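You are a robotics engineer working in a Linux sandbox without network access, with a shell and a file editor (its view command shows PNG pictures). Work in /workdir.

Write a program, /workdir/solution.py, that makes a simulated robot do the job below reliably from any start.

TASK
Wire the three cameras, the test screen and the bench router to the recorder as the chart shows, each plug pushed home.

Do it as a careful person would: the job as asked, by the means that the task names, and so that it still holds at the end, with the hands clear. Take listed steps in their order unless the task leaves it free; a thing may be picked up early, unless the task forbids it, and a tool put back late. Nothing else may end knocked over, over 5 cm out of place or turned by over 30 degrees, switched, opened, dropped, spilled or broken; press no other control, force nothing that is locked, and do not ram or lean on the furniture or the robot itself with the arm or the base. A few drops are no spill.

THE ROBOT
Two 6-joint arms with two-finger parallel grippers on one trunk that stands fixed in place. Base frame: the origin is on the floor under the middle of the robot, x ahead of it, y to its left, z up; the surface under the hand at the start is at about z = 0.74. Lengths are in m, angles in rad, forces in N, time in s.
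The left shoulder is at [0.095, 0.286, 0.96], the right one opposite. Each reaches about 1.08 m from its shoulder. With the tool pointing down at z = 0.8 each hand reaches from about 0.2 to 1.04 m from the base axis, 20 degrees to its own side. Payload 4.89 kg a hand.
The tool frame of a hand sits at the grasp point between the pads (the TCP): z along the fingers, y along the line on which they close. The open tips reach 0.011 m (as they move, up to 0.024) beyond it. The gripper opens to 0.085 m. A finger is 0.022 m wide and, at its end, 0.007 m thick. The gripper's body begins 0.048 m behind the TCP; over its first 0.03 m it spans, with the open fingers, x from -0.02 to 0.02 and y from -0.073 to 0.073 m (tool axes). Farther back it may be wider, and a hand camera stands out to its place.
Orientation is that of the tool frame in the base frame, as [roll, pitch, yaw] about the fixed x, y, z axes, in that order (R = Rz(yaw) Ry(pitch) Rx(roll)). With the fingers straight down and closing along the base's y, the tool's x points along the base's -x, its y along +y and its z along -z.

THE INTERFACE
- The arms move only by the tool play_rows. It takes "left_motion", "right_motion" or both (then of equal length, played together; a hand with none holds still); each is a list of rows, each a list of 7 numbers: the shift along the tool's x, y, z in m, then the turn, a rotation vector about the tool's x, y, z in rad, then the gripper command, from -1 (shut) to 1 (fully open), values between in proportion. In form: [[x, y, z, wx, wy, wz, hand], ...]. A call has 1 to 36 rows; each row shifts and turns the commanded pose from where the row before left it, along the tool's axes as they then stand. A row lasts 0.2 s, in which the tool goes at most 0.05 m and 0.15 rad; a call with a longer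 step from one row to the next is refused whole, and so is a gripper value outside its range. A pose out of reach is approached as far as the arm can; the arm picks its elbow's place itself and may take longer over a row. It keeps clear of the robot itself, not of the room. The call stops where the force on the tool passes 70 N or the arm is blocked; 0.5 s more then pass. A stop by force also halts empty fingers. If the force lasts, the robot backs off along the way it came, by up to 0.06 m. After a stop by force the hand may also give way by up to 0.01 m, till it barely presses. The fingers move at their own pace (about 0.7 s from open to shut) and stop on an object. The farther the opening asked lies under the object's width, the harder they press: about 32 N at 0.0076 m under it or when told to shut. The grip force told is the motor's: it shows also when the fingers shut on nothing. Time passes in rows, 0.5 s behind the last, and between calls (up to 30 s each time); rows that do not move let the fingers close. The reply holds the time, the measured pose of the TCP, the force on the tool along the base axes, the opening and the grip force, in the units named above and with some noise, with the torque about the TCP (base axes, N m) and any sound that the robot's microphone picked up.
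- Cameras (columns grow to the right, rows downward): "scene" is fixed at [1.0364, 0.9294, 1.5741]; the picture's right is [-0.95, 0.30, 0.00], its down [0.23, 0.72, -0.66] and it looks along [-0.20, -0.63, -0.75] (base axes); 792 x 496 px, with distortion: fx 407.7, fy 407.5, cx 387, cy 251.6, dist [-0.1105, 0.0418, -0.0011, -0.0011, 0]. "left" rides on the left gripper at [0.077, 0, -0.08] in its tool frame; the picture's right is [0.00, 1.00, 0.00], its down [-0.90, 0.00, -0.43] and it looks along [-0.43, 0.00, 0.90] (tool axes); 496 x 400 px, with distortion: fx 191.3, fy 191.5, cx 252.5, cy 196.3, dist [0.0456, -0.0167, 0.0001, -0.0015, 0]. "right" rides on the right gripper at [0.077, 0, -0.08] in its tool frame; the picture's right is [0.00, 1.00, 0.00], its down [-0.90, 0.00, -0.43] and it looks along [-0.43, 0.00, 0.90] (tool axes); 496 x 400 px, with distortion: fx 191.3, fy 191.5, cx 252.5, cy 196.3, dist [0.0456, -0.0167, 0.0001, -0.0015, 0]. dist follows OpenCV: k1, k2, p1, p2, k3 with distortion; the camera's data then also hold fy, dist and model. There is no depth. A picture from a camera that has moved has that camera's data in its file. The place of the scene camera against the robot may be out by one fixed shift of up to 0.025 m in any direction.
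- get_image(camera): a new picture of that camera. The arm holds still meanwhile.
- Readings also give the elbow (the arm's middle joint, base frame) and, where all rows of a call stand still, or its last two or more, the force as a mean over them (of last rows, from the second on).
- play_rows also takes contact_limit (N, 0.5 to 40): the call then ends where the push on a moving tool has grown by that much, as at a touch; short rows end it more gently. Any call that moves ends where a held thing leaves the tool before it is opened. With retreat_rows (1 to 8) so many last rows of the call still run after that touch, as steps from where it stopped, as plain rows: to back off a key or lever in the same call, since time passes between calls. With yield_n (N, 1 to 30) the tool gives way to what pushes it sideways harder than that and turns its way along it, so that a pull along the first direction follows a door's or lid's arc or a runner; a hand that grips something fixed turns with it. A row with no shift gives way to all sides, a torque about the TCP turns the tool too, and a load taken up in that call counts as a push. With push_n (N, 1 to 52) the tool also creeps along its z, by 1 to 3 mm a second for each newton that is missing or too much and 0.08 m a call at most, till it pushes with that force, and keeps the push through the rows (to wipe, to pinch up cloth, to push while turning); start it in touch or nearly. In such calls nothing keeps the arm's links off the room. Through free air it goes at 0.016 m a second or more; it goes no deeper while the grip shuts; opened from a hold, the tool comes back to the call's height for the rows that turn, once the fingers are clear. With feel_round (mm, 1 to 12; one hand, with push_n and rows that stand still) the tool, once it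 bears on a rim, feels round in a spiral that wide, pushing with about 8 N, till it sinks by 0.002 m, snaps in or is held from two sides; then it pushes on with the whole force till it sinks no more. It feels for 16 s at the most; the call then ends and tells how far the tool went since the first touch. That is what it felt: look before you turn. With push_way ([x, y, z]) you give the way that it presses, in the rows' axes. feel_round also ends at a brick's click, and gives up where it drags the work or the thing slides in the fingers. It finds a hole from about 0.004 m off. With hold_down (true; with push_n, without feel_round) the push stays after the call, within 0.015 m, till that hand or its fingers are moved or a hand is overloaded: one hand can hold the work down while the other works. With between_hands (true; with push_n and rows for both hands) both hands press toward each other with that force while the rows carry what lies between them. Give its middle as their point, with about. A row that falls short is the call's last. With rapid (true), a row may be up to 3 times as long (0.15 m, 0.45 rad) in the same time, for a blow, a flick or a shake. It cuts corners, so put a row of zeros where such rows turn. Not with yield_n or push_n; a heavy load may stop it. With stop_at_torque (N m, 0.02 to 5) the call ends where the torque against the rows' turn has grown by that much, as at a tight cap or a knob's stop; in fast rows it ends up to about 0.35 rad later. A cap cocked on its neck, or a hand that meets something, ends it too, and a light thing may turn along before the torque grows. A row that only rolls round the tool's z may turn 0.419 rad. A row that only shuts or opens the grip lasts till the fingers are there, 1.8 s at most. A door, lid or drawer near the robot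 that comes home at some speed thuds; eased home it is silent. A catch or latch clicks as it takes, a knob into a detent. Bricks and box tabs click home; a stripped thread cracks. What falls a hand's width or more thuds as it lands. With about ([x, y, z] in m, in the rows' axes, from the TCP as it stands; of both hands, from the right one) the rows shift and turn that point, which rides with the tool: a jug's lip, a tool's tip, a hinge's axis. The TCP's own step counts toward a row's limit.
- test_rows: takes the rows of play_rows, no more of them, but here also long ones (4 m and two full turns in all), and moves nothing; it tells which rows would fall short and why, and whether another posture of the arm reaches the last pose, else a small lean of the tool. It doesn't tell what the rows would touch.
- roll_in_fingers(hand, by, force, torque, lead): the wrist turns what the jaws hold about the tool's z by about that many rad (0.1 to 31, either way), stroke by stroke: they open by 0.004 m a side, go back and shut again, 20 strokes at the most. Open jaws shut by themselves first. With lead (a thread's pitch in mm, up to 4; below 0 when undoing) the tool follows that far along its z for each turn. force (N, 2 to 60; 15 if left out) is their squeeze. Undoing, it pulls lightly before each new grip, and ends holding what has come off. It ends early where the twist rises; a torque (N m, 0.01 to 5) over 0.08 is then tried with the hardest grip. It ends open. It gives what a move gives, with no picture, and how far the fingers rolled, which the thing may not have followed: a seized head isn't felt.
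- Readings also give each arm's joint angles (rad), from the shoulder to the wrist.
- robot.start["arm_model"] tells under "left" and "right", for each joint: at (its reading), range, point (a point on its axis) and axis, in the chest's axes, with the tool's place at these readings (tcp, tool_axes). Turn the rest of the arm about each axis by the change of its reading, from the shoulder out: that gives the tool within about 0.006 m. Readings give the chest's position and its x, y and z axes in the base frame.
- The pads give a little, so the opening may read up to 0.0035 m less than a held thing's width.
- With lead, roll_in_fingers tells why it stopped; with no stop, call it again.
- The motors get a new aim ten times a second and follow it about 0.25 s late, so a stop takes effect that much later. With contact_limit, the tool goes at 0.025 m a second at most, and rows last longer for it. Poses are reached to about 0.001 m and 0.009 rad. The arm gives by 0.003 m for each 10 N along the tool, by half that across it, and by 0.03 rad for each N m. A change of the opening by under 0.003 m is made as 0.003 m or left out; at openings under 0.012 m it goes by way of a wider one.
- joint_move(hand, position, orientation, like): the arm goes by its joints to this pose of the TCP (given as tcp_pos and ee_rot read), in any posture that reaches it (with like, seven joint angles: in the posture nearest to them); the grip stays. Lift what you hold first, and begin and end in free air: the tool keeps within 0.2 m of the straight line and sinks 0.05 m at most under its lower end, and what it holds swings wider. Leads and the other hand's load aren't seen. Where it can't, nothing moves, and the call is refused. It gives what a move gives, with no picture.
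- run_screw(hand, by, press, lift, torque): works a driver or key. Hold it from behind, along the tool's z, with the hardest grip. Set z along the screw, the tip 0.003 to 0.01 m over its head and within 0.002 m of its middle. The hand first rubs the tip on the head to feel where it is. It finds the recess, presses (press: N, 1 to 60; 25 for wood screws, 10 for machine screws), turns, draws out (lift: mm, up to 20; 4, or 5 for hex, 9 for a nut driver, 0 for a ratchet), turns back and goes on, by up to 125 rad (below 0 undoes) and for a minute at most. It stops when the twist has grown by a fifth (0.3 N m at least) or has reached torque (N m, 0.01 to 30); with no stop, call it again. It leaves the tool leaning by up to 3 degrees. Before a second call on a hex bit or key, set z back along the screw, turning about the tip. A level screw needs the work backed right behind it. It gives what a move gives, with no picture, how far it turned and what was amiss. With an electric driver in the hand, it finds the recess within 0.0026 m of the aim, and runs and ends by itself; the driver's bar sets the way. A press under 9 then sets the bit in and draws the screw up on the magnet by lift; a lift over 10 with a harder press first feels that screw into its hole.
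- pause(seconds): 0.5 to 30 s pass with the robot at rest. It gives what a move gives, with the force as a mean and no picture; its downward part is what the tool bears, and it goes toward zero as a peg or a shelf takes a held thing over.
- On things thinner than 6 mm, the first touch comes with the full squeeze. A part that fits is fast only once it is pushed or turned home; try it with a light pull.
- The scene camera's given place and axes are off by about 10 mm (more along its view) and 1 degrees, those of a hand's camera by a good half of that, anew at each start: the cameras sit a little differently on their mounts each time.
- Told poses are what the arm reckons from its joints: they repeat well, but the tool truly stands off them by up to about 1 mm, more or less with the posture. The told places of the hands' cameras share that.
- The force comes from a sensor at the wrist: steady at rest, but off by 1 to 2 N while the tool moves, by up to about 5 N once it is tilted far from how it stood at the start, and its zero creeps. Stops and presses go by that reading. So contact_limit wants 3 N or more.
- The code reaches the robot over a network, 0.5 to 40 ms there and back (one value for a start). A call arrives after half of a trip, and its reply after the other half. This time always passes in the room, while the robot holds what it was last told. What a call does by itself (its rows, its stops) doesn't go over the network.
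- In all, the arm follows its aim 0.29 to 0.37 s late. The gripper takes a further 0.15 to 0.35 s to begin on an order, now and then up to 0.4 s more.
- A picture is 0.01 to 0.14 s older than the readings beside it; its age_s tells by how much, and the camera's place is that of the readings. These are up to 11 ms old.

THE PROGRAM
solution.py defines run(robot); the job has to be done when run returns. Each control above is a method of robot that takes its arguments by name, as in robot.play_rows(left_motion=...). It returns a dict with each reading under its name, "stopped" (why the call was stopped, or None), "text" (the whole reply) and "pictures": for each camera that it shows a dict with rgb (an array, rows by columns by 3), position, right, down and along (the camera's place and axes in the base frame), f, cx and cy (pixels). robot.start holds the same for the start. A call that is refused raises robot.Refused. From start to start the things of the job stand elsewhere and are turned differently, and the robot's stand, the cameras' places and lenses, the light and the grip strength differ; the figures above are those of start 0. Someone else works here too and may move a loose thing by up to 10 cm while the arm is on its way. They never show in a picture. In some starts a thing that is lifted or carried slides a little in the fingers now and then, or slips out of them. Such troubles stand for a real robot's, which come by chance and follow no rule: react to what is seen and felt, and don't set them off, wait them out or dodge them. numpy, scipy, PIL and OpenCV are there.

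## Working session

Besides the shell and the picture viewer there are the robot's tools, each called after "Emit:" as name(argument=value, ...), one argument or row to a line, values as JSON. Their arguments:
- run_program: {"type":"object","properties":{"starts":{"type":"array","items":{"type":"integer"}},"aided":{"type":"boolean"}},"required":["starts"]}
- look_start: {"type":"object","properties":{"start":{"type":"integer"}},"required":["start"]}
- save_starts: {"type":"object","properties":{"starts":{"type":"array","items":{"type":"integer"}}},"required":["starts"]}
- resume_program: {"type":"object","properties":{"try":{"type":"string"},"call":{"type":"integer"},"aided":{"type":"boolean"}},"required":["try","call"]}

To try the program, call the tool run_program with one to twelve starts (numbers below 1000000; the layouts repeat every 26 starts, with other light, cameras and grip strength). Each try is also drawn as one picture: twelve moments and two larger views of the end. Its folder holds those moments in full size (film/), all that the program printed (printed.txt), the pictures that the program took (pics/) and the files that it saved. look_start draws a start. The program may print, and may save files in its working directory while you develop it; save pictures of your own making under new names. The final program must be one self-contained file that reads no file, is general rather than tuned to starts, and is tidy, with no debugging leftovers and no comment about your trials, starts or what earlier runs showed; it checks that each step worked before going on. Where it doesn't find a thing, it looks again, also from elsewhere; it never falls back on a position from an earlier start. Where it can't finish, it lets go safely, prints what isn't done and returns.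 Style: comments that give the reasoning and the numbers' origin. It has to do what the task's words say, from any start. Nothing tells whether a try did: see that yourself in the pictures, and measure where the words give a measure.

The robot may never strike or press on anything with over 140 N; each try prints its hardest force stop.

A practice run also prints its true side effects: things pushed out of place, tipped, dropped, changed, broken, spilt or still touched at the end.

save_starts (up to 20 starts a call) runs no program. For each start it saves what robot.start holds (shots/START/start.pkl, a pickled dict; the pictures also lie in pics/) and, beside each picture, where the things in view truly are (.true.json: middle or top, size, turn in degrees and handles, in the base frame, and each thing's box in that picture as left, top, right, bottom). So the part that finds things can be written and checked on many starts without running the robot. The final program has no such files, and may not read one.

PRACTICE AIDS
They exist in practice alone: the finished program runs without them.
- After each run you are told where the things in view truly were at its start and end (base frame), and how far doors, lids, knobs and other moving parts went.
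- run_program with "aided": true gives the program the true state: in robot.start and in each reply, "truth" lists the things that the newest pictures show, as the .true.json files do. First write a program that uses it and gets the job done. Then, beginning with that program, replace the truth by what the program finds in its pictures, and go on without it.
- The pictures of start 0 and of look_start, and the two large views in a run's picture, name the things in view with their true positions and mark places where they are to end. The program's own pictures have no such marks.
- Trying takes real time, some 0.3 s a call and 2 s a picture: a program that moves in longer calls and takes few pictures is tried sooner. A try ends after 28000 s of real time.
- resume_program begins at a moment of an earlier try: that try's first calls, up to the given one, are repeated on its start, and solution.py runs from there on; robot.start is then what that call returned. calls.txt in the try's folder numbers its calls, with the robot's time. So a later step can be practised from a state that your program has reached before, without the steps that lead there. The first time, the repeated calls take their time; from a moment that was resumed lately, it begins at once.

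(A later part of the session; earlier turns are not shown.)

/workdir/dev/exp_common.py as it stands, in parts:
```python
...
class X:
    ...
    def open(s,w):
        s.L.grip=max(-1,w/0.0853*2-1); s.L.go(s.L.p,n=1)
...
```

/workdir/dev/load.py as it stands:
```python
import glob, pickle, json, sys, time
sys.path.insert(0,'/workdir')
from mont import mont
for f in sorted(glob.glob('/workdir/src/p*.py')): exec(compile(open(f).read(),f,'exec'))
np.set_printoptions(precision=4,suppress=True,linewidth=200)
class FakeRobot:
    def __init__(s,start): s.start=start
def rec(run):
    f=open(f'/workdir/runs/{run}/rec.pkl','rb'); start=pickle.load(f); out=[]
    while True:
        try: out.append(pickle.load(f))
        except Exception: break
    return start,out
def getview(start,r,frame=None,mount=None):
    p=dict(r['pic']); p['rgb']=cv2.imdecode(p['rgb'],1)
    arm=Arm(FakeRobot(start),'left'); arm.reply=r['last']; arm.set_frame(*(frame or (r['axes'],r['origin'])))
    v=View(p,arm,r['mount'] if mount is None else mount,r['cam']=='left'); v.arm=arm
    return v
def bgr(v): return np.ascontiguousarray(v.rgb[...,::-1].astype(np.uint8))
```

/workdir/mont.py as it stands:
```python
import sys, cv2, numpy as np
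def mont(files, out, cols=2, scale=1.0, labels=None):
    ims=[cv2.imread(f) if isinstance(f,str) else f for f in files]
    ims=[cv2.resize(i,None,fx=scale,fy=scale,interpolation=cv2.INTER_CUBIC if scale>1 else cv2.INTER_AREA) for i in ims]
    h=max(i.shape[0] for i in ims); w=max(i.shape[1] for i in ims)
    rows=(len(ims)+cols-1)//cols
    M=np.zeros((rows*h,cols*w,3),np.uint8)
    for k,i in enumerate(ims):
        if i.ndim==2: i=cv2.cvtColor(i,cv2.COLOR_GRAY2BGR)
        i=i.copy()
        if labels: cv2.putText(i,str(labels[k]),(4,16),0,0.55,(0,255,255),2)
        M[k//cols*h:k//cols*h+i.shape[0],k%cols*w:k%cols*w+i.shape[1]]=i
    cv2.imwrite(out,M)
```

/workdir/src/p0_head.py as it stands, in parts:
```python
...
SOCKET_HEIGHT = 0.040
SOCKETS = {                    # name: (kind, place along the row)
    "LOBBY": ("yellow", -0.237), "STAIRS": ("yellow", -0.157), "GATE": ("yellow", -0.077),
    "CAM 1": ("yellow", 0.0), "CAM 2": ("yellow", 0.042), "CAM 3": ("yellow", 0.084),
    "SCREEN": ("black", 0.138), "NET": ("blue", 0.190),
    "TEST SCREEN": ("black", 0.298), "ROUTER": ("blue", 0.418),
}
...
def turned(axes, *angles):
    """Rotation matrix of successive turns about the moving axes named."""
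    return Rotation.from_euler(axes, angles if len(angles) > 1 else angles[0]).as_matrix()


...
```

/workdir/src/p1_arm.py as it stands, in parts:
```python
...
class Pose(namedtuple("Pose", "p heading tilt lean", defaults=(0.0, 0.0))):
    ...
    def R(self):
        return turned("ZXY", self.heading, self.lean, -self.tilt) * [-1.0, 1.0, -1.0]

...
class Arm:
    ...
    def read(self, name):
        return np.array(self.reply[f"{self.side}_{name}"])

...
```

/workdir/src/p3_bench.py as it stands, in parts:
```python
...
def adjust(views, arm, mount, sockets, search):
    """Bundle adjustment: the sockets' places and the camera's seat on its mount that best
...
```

Emit:
run_program(
  starts=[0,1,4,5,8,10,13,14,16,19,24,25],
  aided=true,
)

```text
start 0: the program ran to its end; ended at 44 s after 31 calls; force stops 0; side effects: none; picture: runs/006_start0/film.png
truly, at the start (base frame, m): yellow video lead middle [0.866, 0.404, 0.743]; yellow video plug middle [1.035, 0.509, 0.746], turned -57.0 degrees; yellow video plug middle [0.701, 0.29, 0.746], turned 124.0 degrees; yellow video lead middle [0.937, 0.508, 0.743]; yellow video plug middle [1.084, 0.644, 0.746], turned -47.0 degrees; yellow video plug middle [0.791, 0.372, 0.746], turned 133.0 degrees; yellow video lead middle [0.739, 0.235, 0.743]; yellow video plug middle [0.867, 0.387, 0.746], turned -39.0 degrees; yellow video plug middle [0.611, 0.082, 0.746], turned 141.0 degrees; black screen lead middle [0.568, 0.1, 0.743]; black screen plug middle [0.716, 0.234, 0.746], turned -48.0 degrees; black screen plug middle [0.421, -0.034, 0.746], turned 132.0 degrees; blue network lead middle [0.523, 0.184, 0.743]; blue network plug middle [0.669, 0.324, 0.746], turned -46.0 degrees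; blue network plug middle [0.377, 0.044, 0.746], turned 134.0 degrees
truly, at the end (base frame, m): yellow video lead middle [0.866, 0.404, 0.743]; yellow video plug middle [1.035, 0.509, 0.746], turned -57.0 degrees; yellow video plug middle [0.701, 0.29, 0.746], turned 124.0 degrees; yellow video lead middle [0.937, 0.508, 0.743]; yellow video plug middle [1.084, 0.644, 0.746], turned -47.0 degrees; yellow video plug middle [0.791, 0.372, 0.746], turned 133.0 degrees; yellow video lead middle [0.739, 0.235, 0.743]; yellow video plug middle [0.867, 0.387, 0.746], turned -39.0 degrees; yellow video plug middle [0.611, 0.082, 0.746], turned 141.0 degrees; black screen lead middle [0.568, 0.1, 0.743]; black screen plug middle [0.716, 0.234, 0.746], turned -48.0 degrees; black screen plug middle [0.421, -0.034, 0.746], turned 132.0 degrees; blue network lead middle [0.523, 0.184, 0.743]; blue network plug middle [0.669, 0.324, 0.746], turned -46.0 degrees; blue network plug middle [0.377, 0.044, 0.746], turned 134.0 degrees

start 1: the program ran to its end; ended at 45 s after 31 calls; force stops 0; side effects: none; picture: runs/006_start1/film.png
truly, at the start (base frame, m): yellow video lead middle [0.832, 0.601, 0.743]; yellow video plug middle [0.96, 0.754, 0.746], turned -40.0 degrees; yellow video plug middle [0.703, 0.448, 0.746], turned 140.0 degrees; yellow video lead middle [0.88, 0.498, 0.743]; yellow video plug middle [1.008, 0.651, 0.746], turned -40.0 degrees; yellow video plug middle [0.75, 0.347, 0.747], turned 137.0 degrees; yellow video lead middle [0.798, 0.403, 0.744]; yellow video plug middle [0.933, 0.55, 0.747], turned -43.0 degrees; yellow video plug middle [0.663, 0.255, 0.746], turned 137.0 degrees; black screen lead middle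 [0.489, 0.169, 0.743]; black screen plug middle [0.637, 0.303, 0.746], turned -48.0 degrees; black screen plug middle [0.341, 0.035, 0.746], turned 132.0 degrees; blue network lead middle [0.455, 0.235, 0.743]; blue network plug middle [0.611, 0.364, 0.746], turned -50.0 degrees; blue network plug middle [0.3, 0.105, 0.746], turned 130.0 degrees
truly, at the end (base frame, m): yellow video lead middle [0.832, 0.601, 0.743]; yellow video plug middle [0.96, 0.754, 0.746], turned -40.0 degrees; yellow video plug middle [0.703, 0.448, 0.746], turned 140.0 degrees; yellow video lead middle [0.88, 0.498, 0.743]; yellow video plug middle [1.008, 0.651, 0.746], turned -40.0 degrees; yellow video plug middle [0.75, 0.347, 0.747], turned 137.0 degrees; yellow video lead middle [0.798, 0.403, 0.744]; yellow video plug middle [0.933, 0.55, 0.747], turned -43.0 degrees; yellow video plug middle [0.663, 0.255, 0.746], turned 137.0 degrees; black screen lead middle [0.489, 0.169, 0.743]; black screen plug middle [0.637, 0.303, 0.746], turned -48.0 degrees; black screen plug middle [0.341, 0.035, 0.746], turned 132.0 degrees; blue network lead middle [0.455, 0.235, 0.743]; blue network plug middle [0.611, 0.364, 0.746], turned -50.0 degrees; blue network plug middle [0.3, 0.105, 0.746], turned 130.0 degrees; wiring chart middle [1.069, 0.25, 0.873], turned -133.0 degrees

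start 4: the program ran to its end; ended at 45 s after 31 calls; force stops 0; side effects: none; picture: runs/006_start4/film.png
truly, at the start (base frame, m): yellow video lead middle [0.795, 0.477, 0.743]; yellow video plug middle [0.916, 0.636, 0.746], turned -37.0 degrees; yellow video plug middle [0.674, 0.317, 0.746], turned 141.0 degrees; yellow video lead middle [0.885, 0.489, 0.744]; yellow video plug middle [1.055, 0.592, 0.746], turned -58.0 degrees; yellow video plug middle [0.703, 0.418, 0.747], turned 98.0 degrees; yellow video lead middle [0.729, 0.286, 0.743]; yellow video plug middle [0.871, 0.426, 0.746], turned -44.0 degrees; yellow video plug middle [0.585, 0.149, 0.746], turned 134.0 degrees; black screen lead middle [0.629, 0.167, 0.745]; black screen plug middle [0.768, 0.308, 0.746], turned -47.0 degrees; black screen plug middle [0.485, 0.032, 0.746], turned 130.0 degrees; blue network lead middle [0.504, 0.212, 0.743]; blue network plug middle [0.642, 0.36, 0.746], turned -43.0 degrees; blue network plug middle [0.366, 0.063, 0.746], turned 137.0 degrees; caddy leaflet middle [0.828, -0.199, 0.873], turned 45.0 degrees
truly, at the end (base frame, m): yellow video lead middle [0.795, 0.477, 0.743]; yellow video plug middle [0.916, 0.636, 0.746], turned -37.0 degrees; yellow video plug middle [0.674, 0.317, 0.746], turned 141.0 degrees; yellow video lead middle [0.885, 0.489, 0.744]; yellow video plug middle [1.055, 0.592, 0.746], turned -58.0 degrees; yellow video plug middle [0.703, 0.418, 0.747], turned 98.0 degrees; yellow video lead middle [0.729, 0.286, 0.743]; yellow video plug middle [0.871, 0.426, 0.746], turned -44.0 degrees; yellow video plug middle [0.585, 0.149, 0.746], turned 134.0 degrees; black screen lead middle [0.629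, 0.167, 0.745]; black screen plug middle [0.768, 0.308, 0.746], turned -47.0 degrees; black screen plug middle [0.485, 0.032, 0.746], turned 130.0 degrees; blue network lead middle [0.504, 0.212, 0.743]; blue network plug middle [0.642, 0.36, 0.746], turned -43.0 degrees; blue network plug middle [0.366, 0.063, 0.746], turned 137.0 degrees; wiring chart middle [1.1, 0.175, 0.873], turned -119.0 degrees

start 5: the program ran to its end; ended at 45 s after 31 calls; force stops 0; side effects: none; picture: runs/006_start5/film.png
truly, at the start (base frame, m): yellow video lead middle [0.774, 0.518, 0.743]; yellow video plug middle [0.906, 0.669, 0.746], turned -41.0 degrees; yellow video plug middle [0.643, 0.368, 0.746], turned 139.0 degrees; yellow video lead middle [0.882, 0.53, 0.743]; yellow video plug middle [0.992, 0.696, 0.746], turned -34.0 degrees; yellow video plug middle [0.765, 0.369, 0.746], turned 141.0 degrees; yellow video lead middle [0.684, 0.296, 0.743]; yellow video plug middle [0.812, 0.451, 0.746], turned -36.0 degrees; yellow video plug middle [0.55, 0.148, 0.746], turned 138.0 degrees; black screen lead middle [0.517, 0.175, 0.743]; black screen plug middle [0.66, 0.315, 0.746], turned -46.0 degrees; black screen plug middle [0.375, 0.036, 0.746], turned 134.0 degrees; blue network lead middle [0.484, 0.25, 0.743]; blue network plug middle [0.623, 0.397, 0.746], turned -43.0 degrees; blue network plug middle [0.345, 0.102, 0.746], turned 137.0 degrees; caddy leaflet middle [0.793, -0.164, 0.873], turned 45.0 degrees
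truly, at the end (base frame, m): yellow video lead middle [0.774, 0.518, 0.743]; yellow video plug middle [0.906, 0.669, 0.746], turned -41.0 degrees; yellow video plug middle [0.643, 0.368, 0.746], turned 139.0 degrees; yellow video lead middle [0.882, 0.53, 0.743]; yellow video plug middle [0.992, 0.696, 0.746], turned -34.0 degrees; yellow video plug middle [0.765, 0.369, 0.746], turned 141.0 degrees; yellow video lead middle [0.684, 0.296, 0.743]; yellow video plug middle [0.812, 0.451, 0.746], turned -36.0 degrees; yellow video plug middle [0.55, 0.148, 0.746], turned 138.0 degrees; black screen lead middle [0.517, 0.175, 0.743]; black screen plug middle [0.66, 0.315, 0.746], turned -46.0 degrees; black screen plug middle [0.375, 0.036, 0.746], turned 134.0 degrees; blue network lead middle [0.484, 0.25, 0.743]; blue network plug middle [0.623, 0.397, 0.746], turned -43.0 degrees; blue network plug middle [0.345, 0.102, 0.746], turned 137.0 degrees

start 8: the program ran to its end; ended at 46 s after 31 calls; force stops 0; side effects: none; picture: runs/006_start8/film.png
truly, at the start (base frame, m): yellow video lead middle [0.795, 0.481, 0.743]; yellow video plug middle [0.914, 0.638, 0.746], turned -42.0 degrees; yellow video plug middle [0.665, 0.335, 0.746], turned 131.0 degrees; yellow video lead middle [0.87, 0.534, 0.744]; yellow video plug middle [1.006, 0.674, 0.746], turned -49.0 degrees; yellow video plug middle [0.708, 0.444, 0.747], turned 100.0 degrees; yellow video lead middle [0.716, 0.266, 0.744]; yellow video plug middle [0.87, 0.393, 0.746], turned -49.0 degrees; yellow video plug middle [0.561, 0.141, 0.747], turned 130.0 degrees; black screen lead middle [0.533, 0.157, 0.743]; black screen plug middle [0.675, 0.298, 0.746],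 turned -45.0 degrees; black screen plug middle [0.392, 0.017, 0.746], turned 135.0 degrees; blue network lead middle [0.628, 0.156, 0.744]; blue network plug middle [0.783, 0.283, 0.747], turned -53.0 degrees; blue network plug middle [0.479, 0.021, 0.746], turned 133.0 degrees
truly, at the end (base frame, m): yellow video lead middle [0.795, 0.481, 0.743]; yellow video plug middle [0.914, 0.638, 0.746], turned -42.0 degrees; yellow video plug middle [0.665, 0.335, 0.746], turned 131.0 degrees; yellow video lead middle [0.87, 0.534, 0.744]; yellow video plug middle [1.006, 0.674, 0.746], turned -49.0 degrees; yellow video plug middle [0.708, 0.444, 0.747], turned 100.0 degrees; yellow video lead middle [0.716, 0.266, 0.744]; yellow video plug middle [0.87, 0.393, 0.746], turned -49.0 degrees; yellow video plug middle [0.561, 0.141, 0.747], turned 130.0 degrees; black screen lead middle [0.533, 0.157, 0.743]; black screen plug middle [0.675, 0.298, 0.746], turned -45.0 degrees; black screen plug middle [0.392, 0.017, 0.746], turned 135.0 degrees; blue network lead middle [0.628, 0.156, 0.744]; blue network plug middle [0.783, 0.283, 0.747], turned -53.0 degrees; blue network plug middle [0.479, 0.021, 0.746], turned 133.0 degrees; wiring chart middle [1.1, 0.212, 0.873], turned -139.0 degrees

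start 10: the program ran to its end; ended at 46 s after 31 calls; force stops 0; side effects: none; picture: runs/006_start10/film.png
truly, at the start (base frame, m): yellow video lead middle [0.82, 0.53, 0.743]; yellow video plug middle [0.97, 0.662, 0.746], turned -49.0 degrees; yellow video plug middle [0.67, 0.398, 0.746], turned 131.0 degrees; yellow video lead middle [0.887, 0.547, 0.743]; yellow video plug middle [1.035, 0.681, 0.746], turned -48.0 degrees; yellow video plug middle [0.739, 0.413, 0.746], turned 132.0 degrees; yellow video lead middle [0.816, 0.352, 0.748]; yellow video plug middle [0.948, 0.501, 0.746], turned -41.0 degrees; yellow video plug middle [0.696, 0.192, 0.749], turned 150.0 degrees; black screen lead middle [0.536, 0.185, 0.743]; black screen plug middle [0.683, 0.319, 0.746], turned -48.0 degrees; black screen plug middle [0.388, 0.051, 0.746], turned 132.0 degrees; blue network lead middle [0.59, 0.136, 0.743]; blue network plug middle [0.748, 0.264, 0.746], turned -52.0 degrees; blue network plug middle [0.433, 0.008, 0.746], turned 129.0 degrees; caddy leaflet middle [0.828, -0.199, 0.873], turned 45.0 degrees
truly, at the end (base frame, m): yellow video lead middle [0.82, 0.53, 0.743]; yellow video plug middle [0.97, 0.662, 0.746], turned -49.0 degrees; yellow video plug middle [0.67, 0.398, 0.746], turned 131.0 degrees; yellow video lead middle [0.887, 0.547, 0.743]; yellow video plug middle [1.035, 0.681, 0.746], turned -48.0 degrees; yellow video plug middle [0.739, 0.413, 0.746], turned 132.0 degrees; yellow video lead middle [0.816, 0.352, 0.748]; yellow video plug middle [0.948, 0.501, 0.746], turned -41.0 degrees; yellow video plug middle [0.696, 0.192, 0.749], turned 150.0 degrees; black screen lead middle [0.536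, 0.185, 0.743]; black screen plug middle [0.683, 0.319, 0.746], turned -48.0 degrees; black screen plug middle [0.388, 0.051, 0.746], turned 132.0 degrees; blue network lead middle [0.59, 0.136, 0.743]; blue network plug middle [0.748, 0.264, 0.746], turned -52.0 degrees; blue network plug middle [0.433, 0.008, 0.746], turned 129.0 degrees

start 13: the program ran to its end; ended at 45 s after 31 calls; force stops 0; side effects: none; picture: runs/006_start13/film.png
truly, at the start (base frame, m): yellow video lead middle [0.818, 0.486, 0.743]; yellow video plug middle [0.959, 0.627, 0.746], turned -45.0 degrees; yellow video plug middle [0.676, 0.346, 0.746], turned 135.0 degrees; yellow video lead middle [0.86, 0.393, 0.744]; yellow video plug middle [1.035, 0.482, 0.746], turned -72.0 degrees; yellow video plug middle [0.69, 0.292, 0.747], turned 118.0 degrees; yellow video lead middle [0.762, 0.321, 0.744]; yellow video plug middle [0.936, 0.408, 0.747], turned -75.0 degrees; yellow video plug middle [0.598, 0.209, 0.746], turned 123.0 degrees; black screen lead middle [0.645, 0.145, 0.744]; black screen plug middle [0.805, 0.265, 0.746], turned -52.0 degrees; black screen plug middle [0.48, 0.034, 0.746], turned 122.0 degrees; blue network lead middle [0.579, 0.098, 0.743]; blue network plug middle [0.724, 0.236, 0.746], turned -49.0 degrees; blue network plug middle [0.44, -0.048, 0.746], turned 134.0 degrees; caddy leaflet middle [0.864, -0.234, 0.873], turned 45.0 degrees
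truly, at the end (base frame, m): yellow video plug middle [0.676, 0.346, 0.746], turned 135.0 degrees; yellow video lead middle [0.86, 0.393, 0.744]; yellow video plug middle [1.035, 0.482, 0.746], turned -72.0 degrees; yellow video plug middle [0.69, 0.292, 0.747], turned 118.0 degrees; yellow video lead middle [0.762, 0.321, 0.744]; yellow video plug middle [0.936, 0.408, 0.747], turned -75.0 degrees; yellow video plug middle [0.598, 0.209, 0.746], turned 123.0 degrees; black screen lead middle [0.645, 0.145, 0.744]; black screen plug middle [0.805, 0.265, 0.746], turned -52.0 degrees; black screen plug middle [0.48, 0.034, 0.746], turned 122.0 degrees; blue network lead middle [0.579, 0.098, 0.743]; blue network plug middle [0.724, 0.236, 0.746], turned -49.0 degrees; blue network plug middle [0.44, -0.048, 0.746], turned 134.0 degrees

start 14: the program ran to its end; ended at 47 s after 31 calls; force stops 0; side effects: none; picture: runs/006_start14/film.png
truly, at the start (base frame, m): yellow video lead middle [0.867, 0.546, 0.743]; yellow video plug middle [1.012, 0.683, 0.746], turned -47.0 degrees; yellow video plug middle [0.721, 0.41, 0.746], turned 133.0 degrees; yellow video lead middle [0.941, 0.469, 0.743]; yellow video plug middle [1.086, 0.606, 0.746], turned -47.0 degrees; yellow video plug middle [0.796, 0.332, 0.746], turned 133.0 degrees; yellow video lead middle [0.693, 0.28, 0.744]; yellow video plug middle [0.843, 0.411, 0.746], turned -48.0 degrees; yellow video plug middle [0.528, 0.171, 0.747], turned 116.0 degrees; black screen lead middle [0.545, 0.106, 0.743]; black screen plug middle [0.633, 0.286, 0.746], turned -18.0 degrees; black screen plug middle [0.427, -0.052, 0.746], turned 141.0 degrees; blue network lead middle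 [0.502, 0.211, 0.743]; blue network plug middle [0.638, 0.361, 0.746], turned -42.0 degrees; blue network plug middle [0.366, 0.061, 0.746], turned 138.0 degrees; caddy leaflet middle [0.828, -0.199, 0.873], turned 45.0 degrees
truly, at the end (base frame, m): yellow video lead middle [0.867, 0.546, 0.743]; yellow video plug middle [1.012, 0.683, 0.746], turned -47.0 degrees; yellow video plug middle [0.721, 0.41, 0.746], turned 133.0 degrees; yellow video lead middle [0.941, 0.469, 0.743]; yellow video plug middle [1.086, 0.606, 0.746], turned -47.0 degrees; yellow video plug middle [0.796, 0.332, 0.746], turned 133.0 degrees; yellow video lead middle [0.693, 0.28, 0.744]; yellow video plug middle [0.843, 0.411, 0.746], turned -48.0 degrees; yellow video plug middle [0.528, 0.171, 0.747], turned 116.0 degrees; black screen lead middle [0.545, 0.106, 0.743]; black screen plug middle [0.633, 0.286, 0.746], turned -18.0 degrees; black screen plug middle [0.427, -0.052, 0.746], turned 141.0 degrees; blue network lead middle [0.502, 0.211, 0.743]; blue network plug middle [0.638, 0.361, 0.746], turned -42.0 degrees; blue network plug middle [0.366, 0.061, 0.746], turned 138.0 degrees

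start 16: the program ran to its end; ended at 45 s after 31 calls; force stops 0; side effects: none; picture: runs/006_start16/film.png
truly, at the start (base frame, m): yellow video lead middle [0.85, 0.562, 0.743]; yellow video plug middle [0.984, 0.71, 0.746], turned -42.0 degrees; yellow video plug middle [0.717, 0.414, 0.746], turned 138.0 degrees; yellow video lead middle [0.864, 0.442, 0.744]; yellow video plug middle [1.021, 0.563, 0.746], turned -54.0 degrees; yellow video plug middle [0.7, 0.334, 0.747], turned 118.0 degrees; yellow video lead middle [0.768, 0.322, 0.744]; yellow video plug middle [0.93, 0.43, 0.747], turned -70.0 degrees; yellow video plug middle [0.626, 0.182, 0.746], turned 138.0 degrees; black screen lead middle [0.671, 0.186, 0.743]; black screen plug middle [0.81, 0.33, 0.746], turned -44.0 degrees; black screen plug middle [0.533, 0.043, 0.746], turned 136.0 degrees; blue network lead middle [0.468, 0.191, 0.743]; blue network plug middle [0.618, 0.327, 0.746], turned -48.0 degrees; blue network plug middle [0.319, 0.055, 0.746], turned 132.0 degrees; caddy leaflet middle [0.828, -0.199, 0.873], turned 45.0 degrees
truly, at the end (base frame, m): yellow video lead middle [0.85, 0.562, 0.743]; yellow video plug middle [0.984, 0.71, 0.746], turned -42.0 degrees; yellow video plug middle [0.717, 0.414, 0.746], turned 138.0 degrees; yellow video lead middle [0.864, 0.442, 0.744]; yellow video plug middle [1.021, 0.563, 0.746], turned -54.0 degrees; yellow video plug middle [0.7, 0.334, 0.747], turned 118.0 degrees; yellow video lead middle [0.768, 0.322, 0.744]; yellow video plug middle [0.93, 0.43, 0.747], turned -70.0 degrees; yellow video plug middle [0.626, 0.182, 0.746], turned 138.0 degrees; black screen lead middle [0.671, 0.186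, 0.743]; black screen plug middle [0.81, 0.33, 0.746], turned -44.0 degrees; black screen plug middle [0.533, 0.043, 0.746], turned 136.0 degrees; blue network lead middle [0.468, 0.191, 0.743]; blue network plug middle [0.618, 0.327, 0.746], turned -48.0 degrees; blue network plug middle [0.319, 0.055, 0.746], turned 132.0 degrees

start 19: the program ran to its end; ended at 47 s after 31 calls; force stops 0; side effects: none; picture: runs/006_start19/film.png
truly, at the start (base frame, m): yellow video lead middle [0.857, 0.555, 0.743]; yellow video plug middle [0.99, 0.697, 0.746], turned -53.0 degrees; yellow video plug middle [0.731, 0.405, 0.746], turned 136.0 degrees; yellow video lead middle [0.877, 0.567, 0.744]; yellow video plug middle [1.034, 0.69, 0.746], turned -52.0 degrees; yellow video plug middle [0.717, 0.448, 0.746], turned 127.0 degrees; yellow video lead middle [0.824, 0.36, 0.743]; yellow video plug middle [0.965, 0.501, 0.746], turned -45.0 degrees; yellow video plug middle [0.685, 0.216, 0.747], turned 138.0 degrees; black screen lead middle [0.61, 0.161, 0.743]; black screen plug middle [0.77, 0.28, 0.749], turned -55.0 degrees; black screen plug middle [0.453, 0.038, 0.746], turned 127.0 degrees; blue network lead middle [0.497, 0.185, 0.743]; blue network plug middle [0.639, 0.33, 0.746], turned -44.0 degrees; blue network plug middle [0.356, 0.04, 0.746], turned 136.0 degrees; caddy leaflet middle [0.828, -0.199, 0.873], turned 45.0 degrees
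truly, at the end (base frame, m): yellow video lead middle [0.857, 0.555, 0.743]; yellow video plug middle [0.99, 0.697, 0.746], turned -53.0 degrees; yellow video plug middle [0.731, 0.405, 0.746], turned 136.0 degrees; yellow video lead middle [0.877, 0.567, 0.744]; yellow video plug middle [1.034, 0.69, 0.746], turned -52.0 degrees; yellow video plug middle [0.717, 0.448, 0.746], turned 127.0 degrees; yellow video lead middle [0.824, 0.36, 0.743]; yellow video plug middle [0.965, 0.501, 0.746], turned -45.0 degrees; yellow video plug middle [0.685, 0.216, 0.747], turned 138.0 degrees; black screen lead middle [0.61, 0.161, 0.743]; black screen plug middle [0.77, 0.28, 0.749], turned -55.0 degrees; black screen plug middle [0.453, 0.038, 0.746], turned 127.0 degrees; blue network lead middle [0.497, 0.185, 0.743]; blue network plug middle [0.639, 0.33, 0.746], turned -44.0 degrees; blue network plug middle [0.356, 0.04, 0.746], turned 136.0 degrees

start 24: the program ran to its end; ended at 47 s after 31 calls; force stops 0; side effects: none; picture: runs/006_start24/film.png
truly, at the start (base frame, m): yellow video lead middle [0.934, 0.564, 0.744]; yellow video plug middle [1.09, 0.69, 0.746], turned -52.0 degrees; yellow video plug middle [0.772, 0.449, 0.746], turned 125.0 degrees; yellow video lead middle [0.882, 0.543, 0.743]; yellow video plug middle [0.999, 0.704, 0.746], turned -37.0 degrees; yellow video plug middle [0.763, 0.384, 0.746], turned 140.0 degrees; yellow video lead middle [0.735, 0.267, 0.743]; yellow video plug middle [0.875, 0.404, 0.746], turned -49.0 degrees; yellow video plug middle [0.581, 0.15, 0.746], turned 117.0 degrees; black screen lead middle [0.648, 0.165, 0.745]; black screen plug middle [0.781, 0.312, 0.746], turned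 -40.0 degrees; black screen plug middle [0.504, 0.03, 0.746], turned 131.0 degrees; blue network lead middle [0.517, 0.2, 0.743]; blue network plug middle [0.658, 0.346, 0.746], turned -44.0 degrees; blue network plug middle [0.377, 0.054, 0.746], turned 136.0 degrees; caddy leaflet middle [0.828, -0.199, 0.873], turned 45.0 degrees
truly, at the end (base frame, m): yellow video lead middle [0.934, 0.564, 0.744]; yellow video plug middle [1.09, 0.69, 0.746], turned -52.0 degrees; yellow video plug middle [0.772, 0.449, 0.746], turned 125.0 degrees; yellow video lead middle [0.882, 0.543, 0.743]; yellow video plug middle [0.999, 0.704, 0.746], turned -37.0 degrees; yellow video plug middle [0.763, 0.384, 0.746], turned 140.0 degrees; yellow video lead middle [0.735, 0.267, 0.743]; yellow video plug middle [0.875, 0.404, 0.746], turned -49.0 degrees; yellow video plug middle [0.581, 0.15, 0.746], turned 117.0 degrees; black screen lead middle [0.648, 0.165, 0.745]; black screen plug middle [0.781, 0.312, 0.746], turned -40.0 degrees; black screen plug middle [0.504, 0.03, 0.746], turned 131.0 degrees; blue network lead middle [0.517, 0.2, 0.743]; blue network plug middle [0.658, 0.346, 0.746], turned -44.0 degrees; blue network plug middle [0.377, 0.054, 0.746], turned 136.0 degrees

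start 25: the program ran to its end; ended at 45 s after 31 calls; force stops 0; side effects: none; picture: runs/006_start25/film.png
truly, at the start (base frame, m): yellow video lead middle [0.929, 0.543, 0.743]; yellow video plug middle [1.099, 0.649, 0.746], turned -58.0 degrees; yellow video plug middle [0.76, 0.437, 0.746], turned 122.0 degrees; yellow video lead middle [0.905, 0.472, 0.743]; yellow video plug middle [1.025, 0.631, 0.746], turned -37.0 degrees; yellow video plug middle [0.785, 0.312, 0.746], turned 143.0 degrees; yellow video lead middle [0.728, 0.27, 0.743]; yellow video plug middle [0.847, 0.43, 0.746], turned -37.0 degrees; yellow video plug middle [0.609, 0.109, 0.746], turned 143.0 degrees; black screen lead middle [0.579, 0.128, 0.743]; black screen plug middle [0.701, 0.285, 0.746], turned -38.0 degrees; black screen plug middle [0.457, -0.03, 0.746], turned 142.0 degrees; blue network lead middle [0.499, 0.195, 0.743]; blue network plug middle [0.636, 0.345, 0.746], turned -42.0 degrees; blue network plug middle [0.362, 0.046, 0.746], turned 138.0 degrees
truly, at the end (base frame, m): yellow video lead middle [0.929, 0.543, 0.743]; yellow video plug middle [1.099, 0.649, 0.746], turned -58.0 degrees; yellow video plug middle [0.76, 0.437, 0.746], turned 122.0 degrees; yellow video lead middle [0.905, 0.472, 0.743]; yellow video plug middle [1.025, 0.631, 0.746], turned -37.0 degrees; yellow video plug middle [0.785, 0.312, 0.746], turned 143.0 degrees; yellow video lead middle [0.728, 0.27, 0.743]; yellow video plug middle [0.847, 0.43, 0.746], turned -37.0 degrees; yellow video plug middle [0.609, 0.109, 0.746], turned 143.0 degrees; black screen lead middle [0.579, 0.128, 0.743]; black screen plug middle [0.701, 0.285, 0.746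], turned -38.0 degrees; black screen plug middle [0.457, -0.03, 0.746], turned 142.0 degrees; blue network lead middle [0.499, 0.195, 0.743]; blue network plug middle [0.636, 0.345, 0.746], turned -42.0 degrees; blue network plug middle [0.362, 0.046, 0.746], turned 138.0 degrees
```

```bash
cd /workdir; ls -l --time-style=full-iso runs/006_*/log.txt | awk '{print $7,$9}' | head -12; cat runs/006_start0/log.txt; cat > dev/t_cal.py <<'E'
exec(open('dev/load.py').read())
ims=[]
for run in sorted(glob.glob('runs/006_*'),key=lambda r:int(r.split('start')[1])):
    run=run[5:]; start,R=rec(run); fr=(R[-1]['axes'],R[-1]['origin'])
    views=[getview(start,r,fr) for i,r in enumerate(R) if i!=1]; arm=views[0].arm
    nominal=np.array([(x, 0.0, SOCKET_HEIGHT) for _, x in SOCKETS.values()]); sockets=nominal; mount=np.zeros(6); t=time.time()
    for search in (0.016,0.004): mount,sockets,counts=adjust(views,arm,mount,sockets,search)
    Wd=sockets@arm.axes.T+arm.origin
    e=(Wd-[0.8918,0.2918,0.74])@turned('Z',np.radians(-135))-nominal
    print(run,(mount*1000).round(1),counts,'mean',(e.mean(0)*1000).round(1),'sd',(e.std(0)*1000).round(2),round(time.time()-t,1)); ims.append(e-e.mean(0))
    pickle.dump((mount,Wd),open(f'runs/{run}/cal.pkl','wb'))
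print((np.mean(ims,0)*1000).round(2).T)
E
python3 dev/t_cal.py
```

```text
08:50:46.824995435 runs/006_start0/log.txt
08:51:01.501461964 runs/006_start1/log.txt
08:51:04.072996162 runs/006_start10/log.txt
08:50:46.912995439 runs/006_start13/log.txt
08:51:20.208996843 runs/006_start14/log.txt
08:50:49.648995554 runs/006_start16/log.txt
08:50:49.816995561 runs/006_start19/log.txt
08:51:20.428996852 runs/006_start24/log.txt
08:51:15.196996632 runs/006_start25/log.txt
08:51:02.276996087 runs/006_start4/log.txt
08:51:03.808996151 runs/006_start5/log.txt
08:51:18.564996774 runs/006_start8/log.txt
-0.08 [-0.0022 -0.0043 -0.0064 -0.0012  0.0002  0.0053] [[-0.2361 -0.0043  0.0404]
 [-0.1564 -0.0047  0.0401]
 [-0.0765 -0.006   0.0404]
 [ 0.0006 -0.0071  0.0405]
 [ 0.0429 -0.0072  0.0402]
 [ 0.0847 -0.0079  0.0402]
 [ 0.1388 -0.0089  0.0403]
 [ 0.1907 -0.0101  0.0408]
 [ 0.2987 -0.0112  0.0404]
 [ 0.4188 -0.0126  0.0404]] [3 5 5 4 4 9 7 6 4 3]
006_start0 [-2.2 -4.3 -6.4 -1.2  0.2  5.3] [3 5 5 4 4 9 7 6 4 3] mean [ 0.  -0.3  0.4] sd [0.13 0.28 0.19] 0.7
006_start1 [-3.6  0.4  4.8 -3.3 -1.2 -3. ] [3 5 5 4 4 9 7 6 4 2] mean [ -2.  -99.1   0.1] sd [0.11 0.28 0.22] 0.6
006_start4 [-1.5 -1.4 -8.7 -8.4 13.2 -3.8] [3 4 6 5 4 9 7 4 4 2] mean [  0.7 -48.7  -1.1] sd [0.19 0.19 0.22] 0.6
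006_start5 [  2.3  -3.7  -1.9  -9.1 -11.9  -5.9] [3 5 5 4 5 8 7 6 4 3] mean [  -2.5 -100.3   -0.2] sd [0.11 0.2  0.12] 0.6
006_start8 [-1.6  2.4 -5.  -9.7  5.7 -2.9] [3 5 6 4 5 9 7 4 4 3] mean [ -0.1 -48.5   0.1] sd [0.13 0.2  0.11] 0.8
006_start10 [-1.9  0.7 -2.4  4.7  0.1 -1.2] [3 4 5 4 5 9 7 3 4 3] mean [ -0.2 -49.3   0.3] sd [0.1  0.26 0.22] 0.7
006_start13 [-0.1 -0.2  5.6  0.7  1.6  0.7] [ 3  5  5  4  4 10  7  4  4  2] mean [-1.   1.4 -0. ] sd [0.21 0.41 0.18] 0.7
006_start14 [ -2.1  -5.8 -12.4   1.6  -0.1   1.1] [3 4 4 4 4 8 7 6 4 3] mean [ -1.  -48.3   0.1] sd [0.14 0.27 0.12] 0.6
006_start16 [ 2.   3.3 -7.5 -6.9  6.5  3.1] [4 5 6 5 5 9 8 7 4 3] mean [ -1.6 -50.5   0.5] sd [0.11 0.22 0.16] 0.7
006_start19 [ -2.6  -4.7   5.5   7.1 -11.1  12.8] [3 4 3 4 3 7 7 5 3 2] mean [ -0.7 -48.7  -0. ] sd [0.17 0.24 0.16] 1.0
006_start24 [ 1.4 -0.1 -2.8  0.5 11.  -0.1] [ 3  5  5  5  4 10  7  5  4  3] mean [ -0.7 -48.6   0.6] sd [0.11 0.33 0.16] 0.8
006_start25 [ -1.7  -1.8   0.7   2.4 -16.2  -5.7] [3 4 5 4 4 9 7 6 5 3] mean [ -1.5 -48.7  -0.1] sd [0.16 0.26 0.21] 0.7
[[ 0.12 -0.02 -0.07 -0.17  0.03 -0.03  0.08 -0.01 -0.03  0.1 ]
 [-0.42  0.14  0.02  0.01  0.24  0.24 -0.05 -0.18 -0.04  0.04]
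 [ 0.17 -0.09  0.01  0.02 -0.13 -0.11  0.02  0.13 -0.   -0.01]]
```

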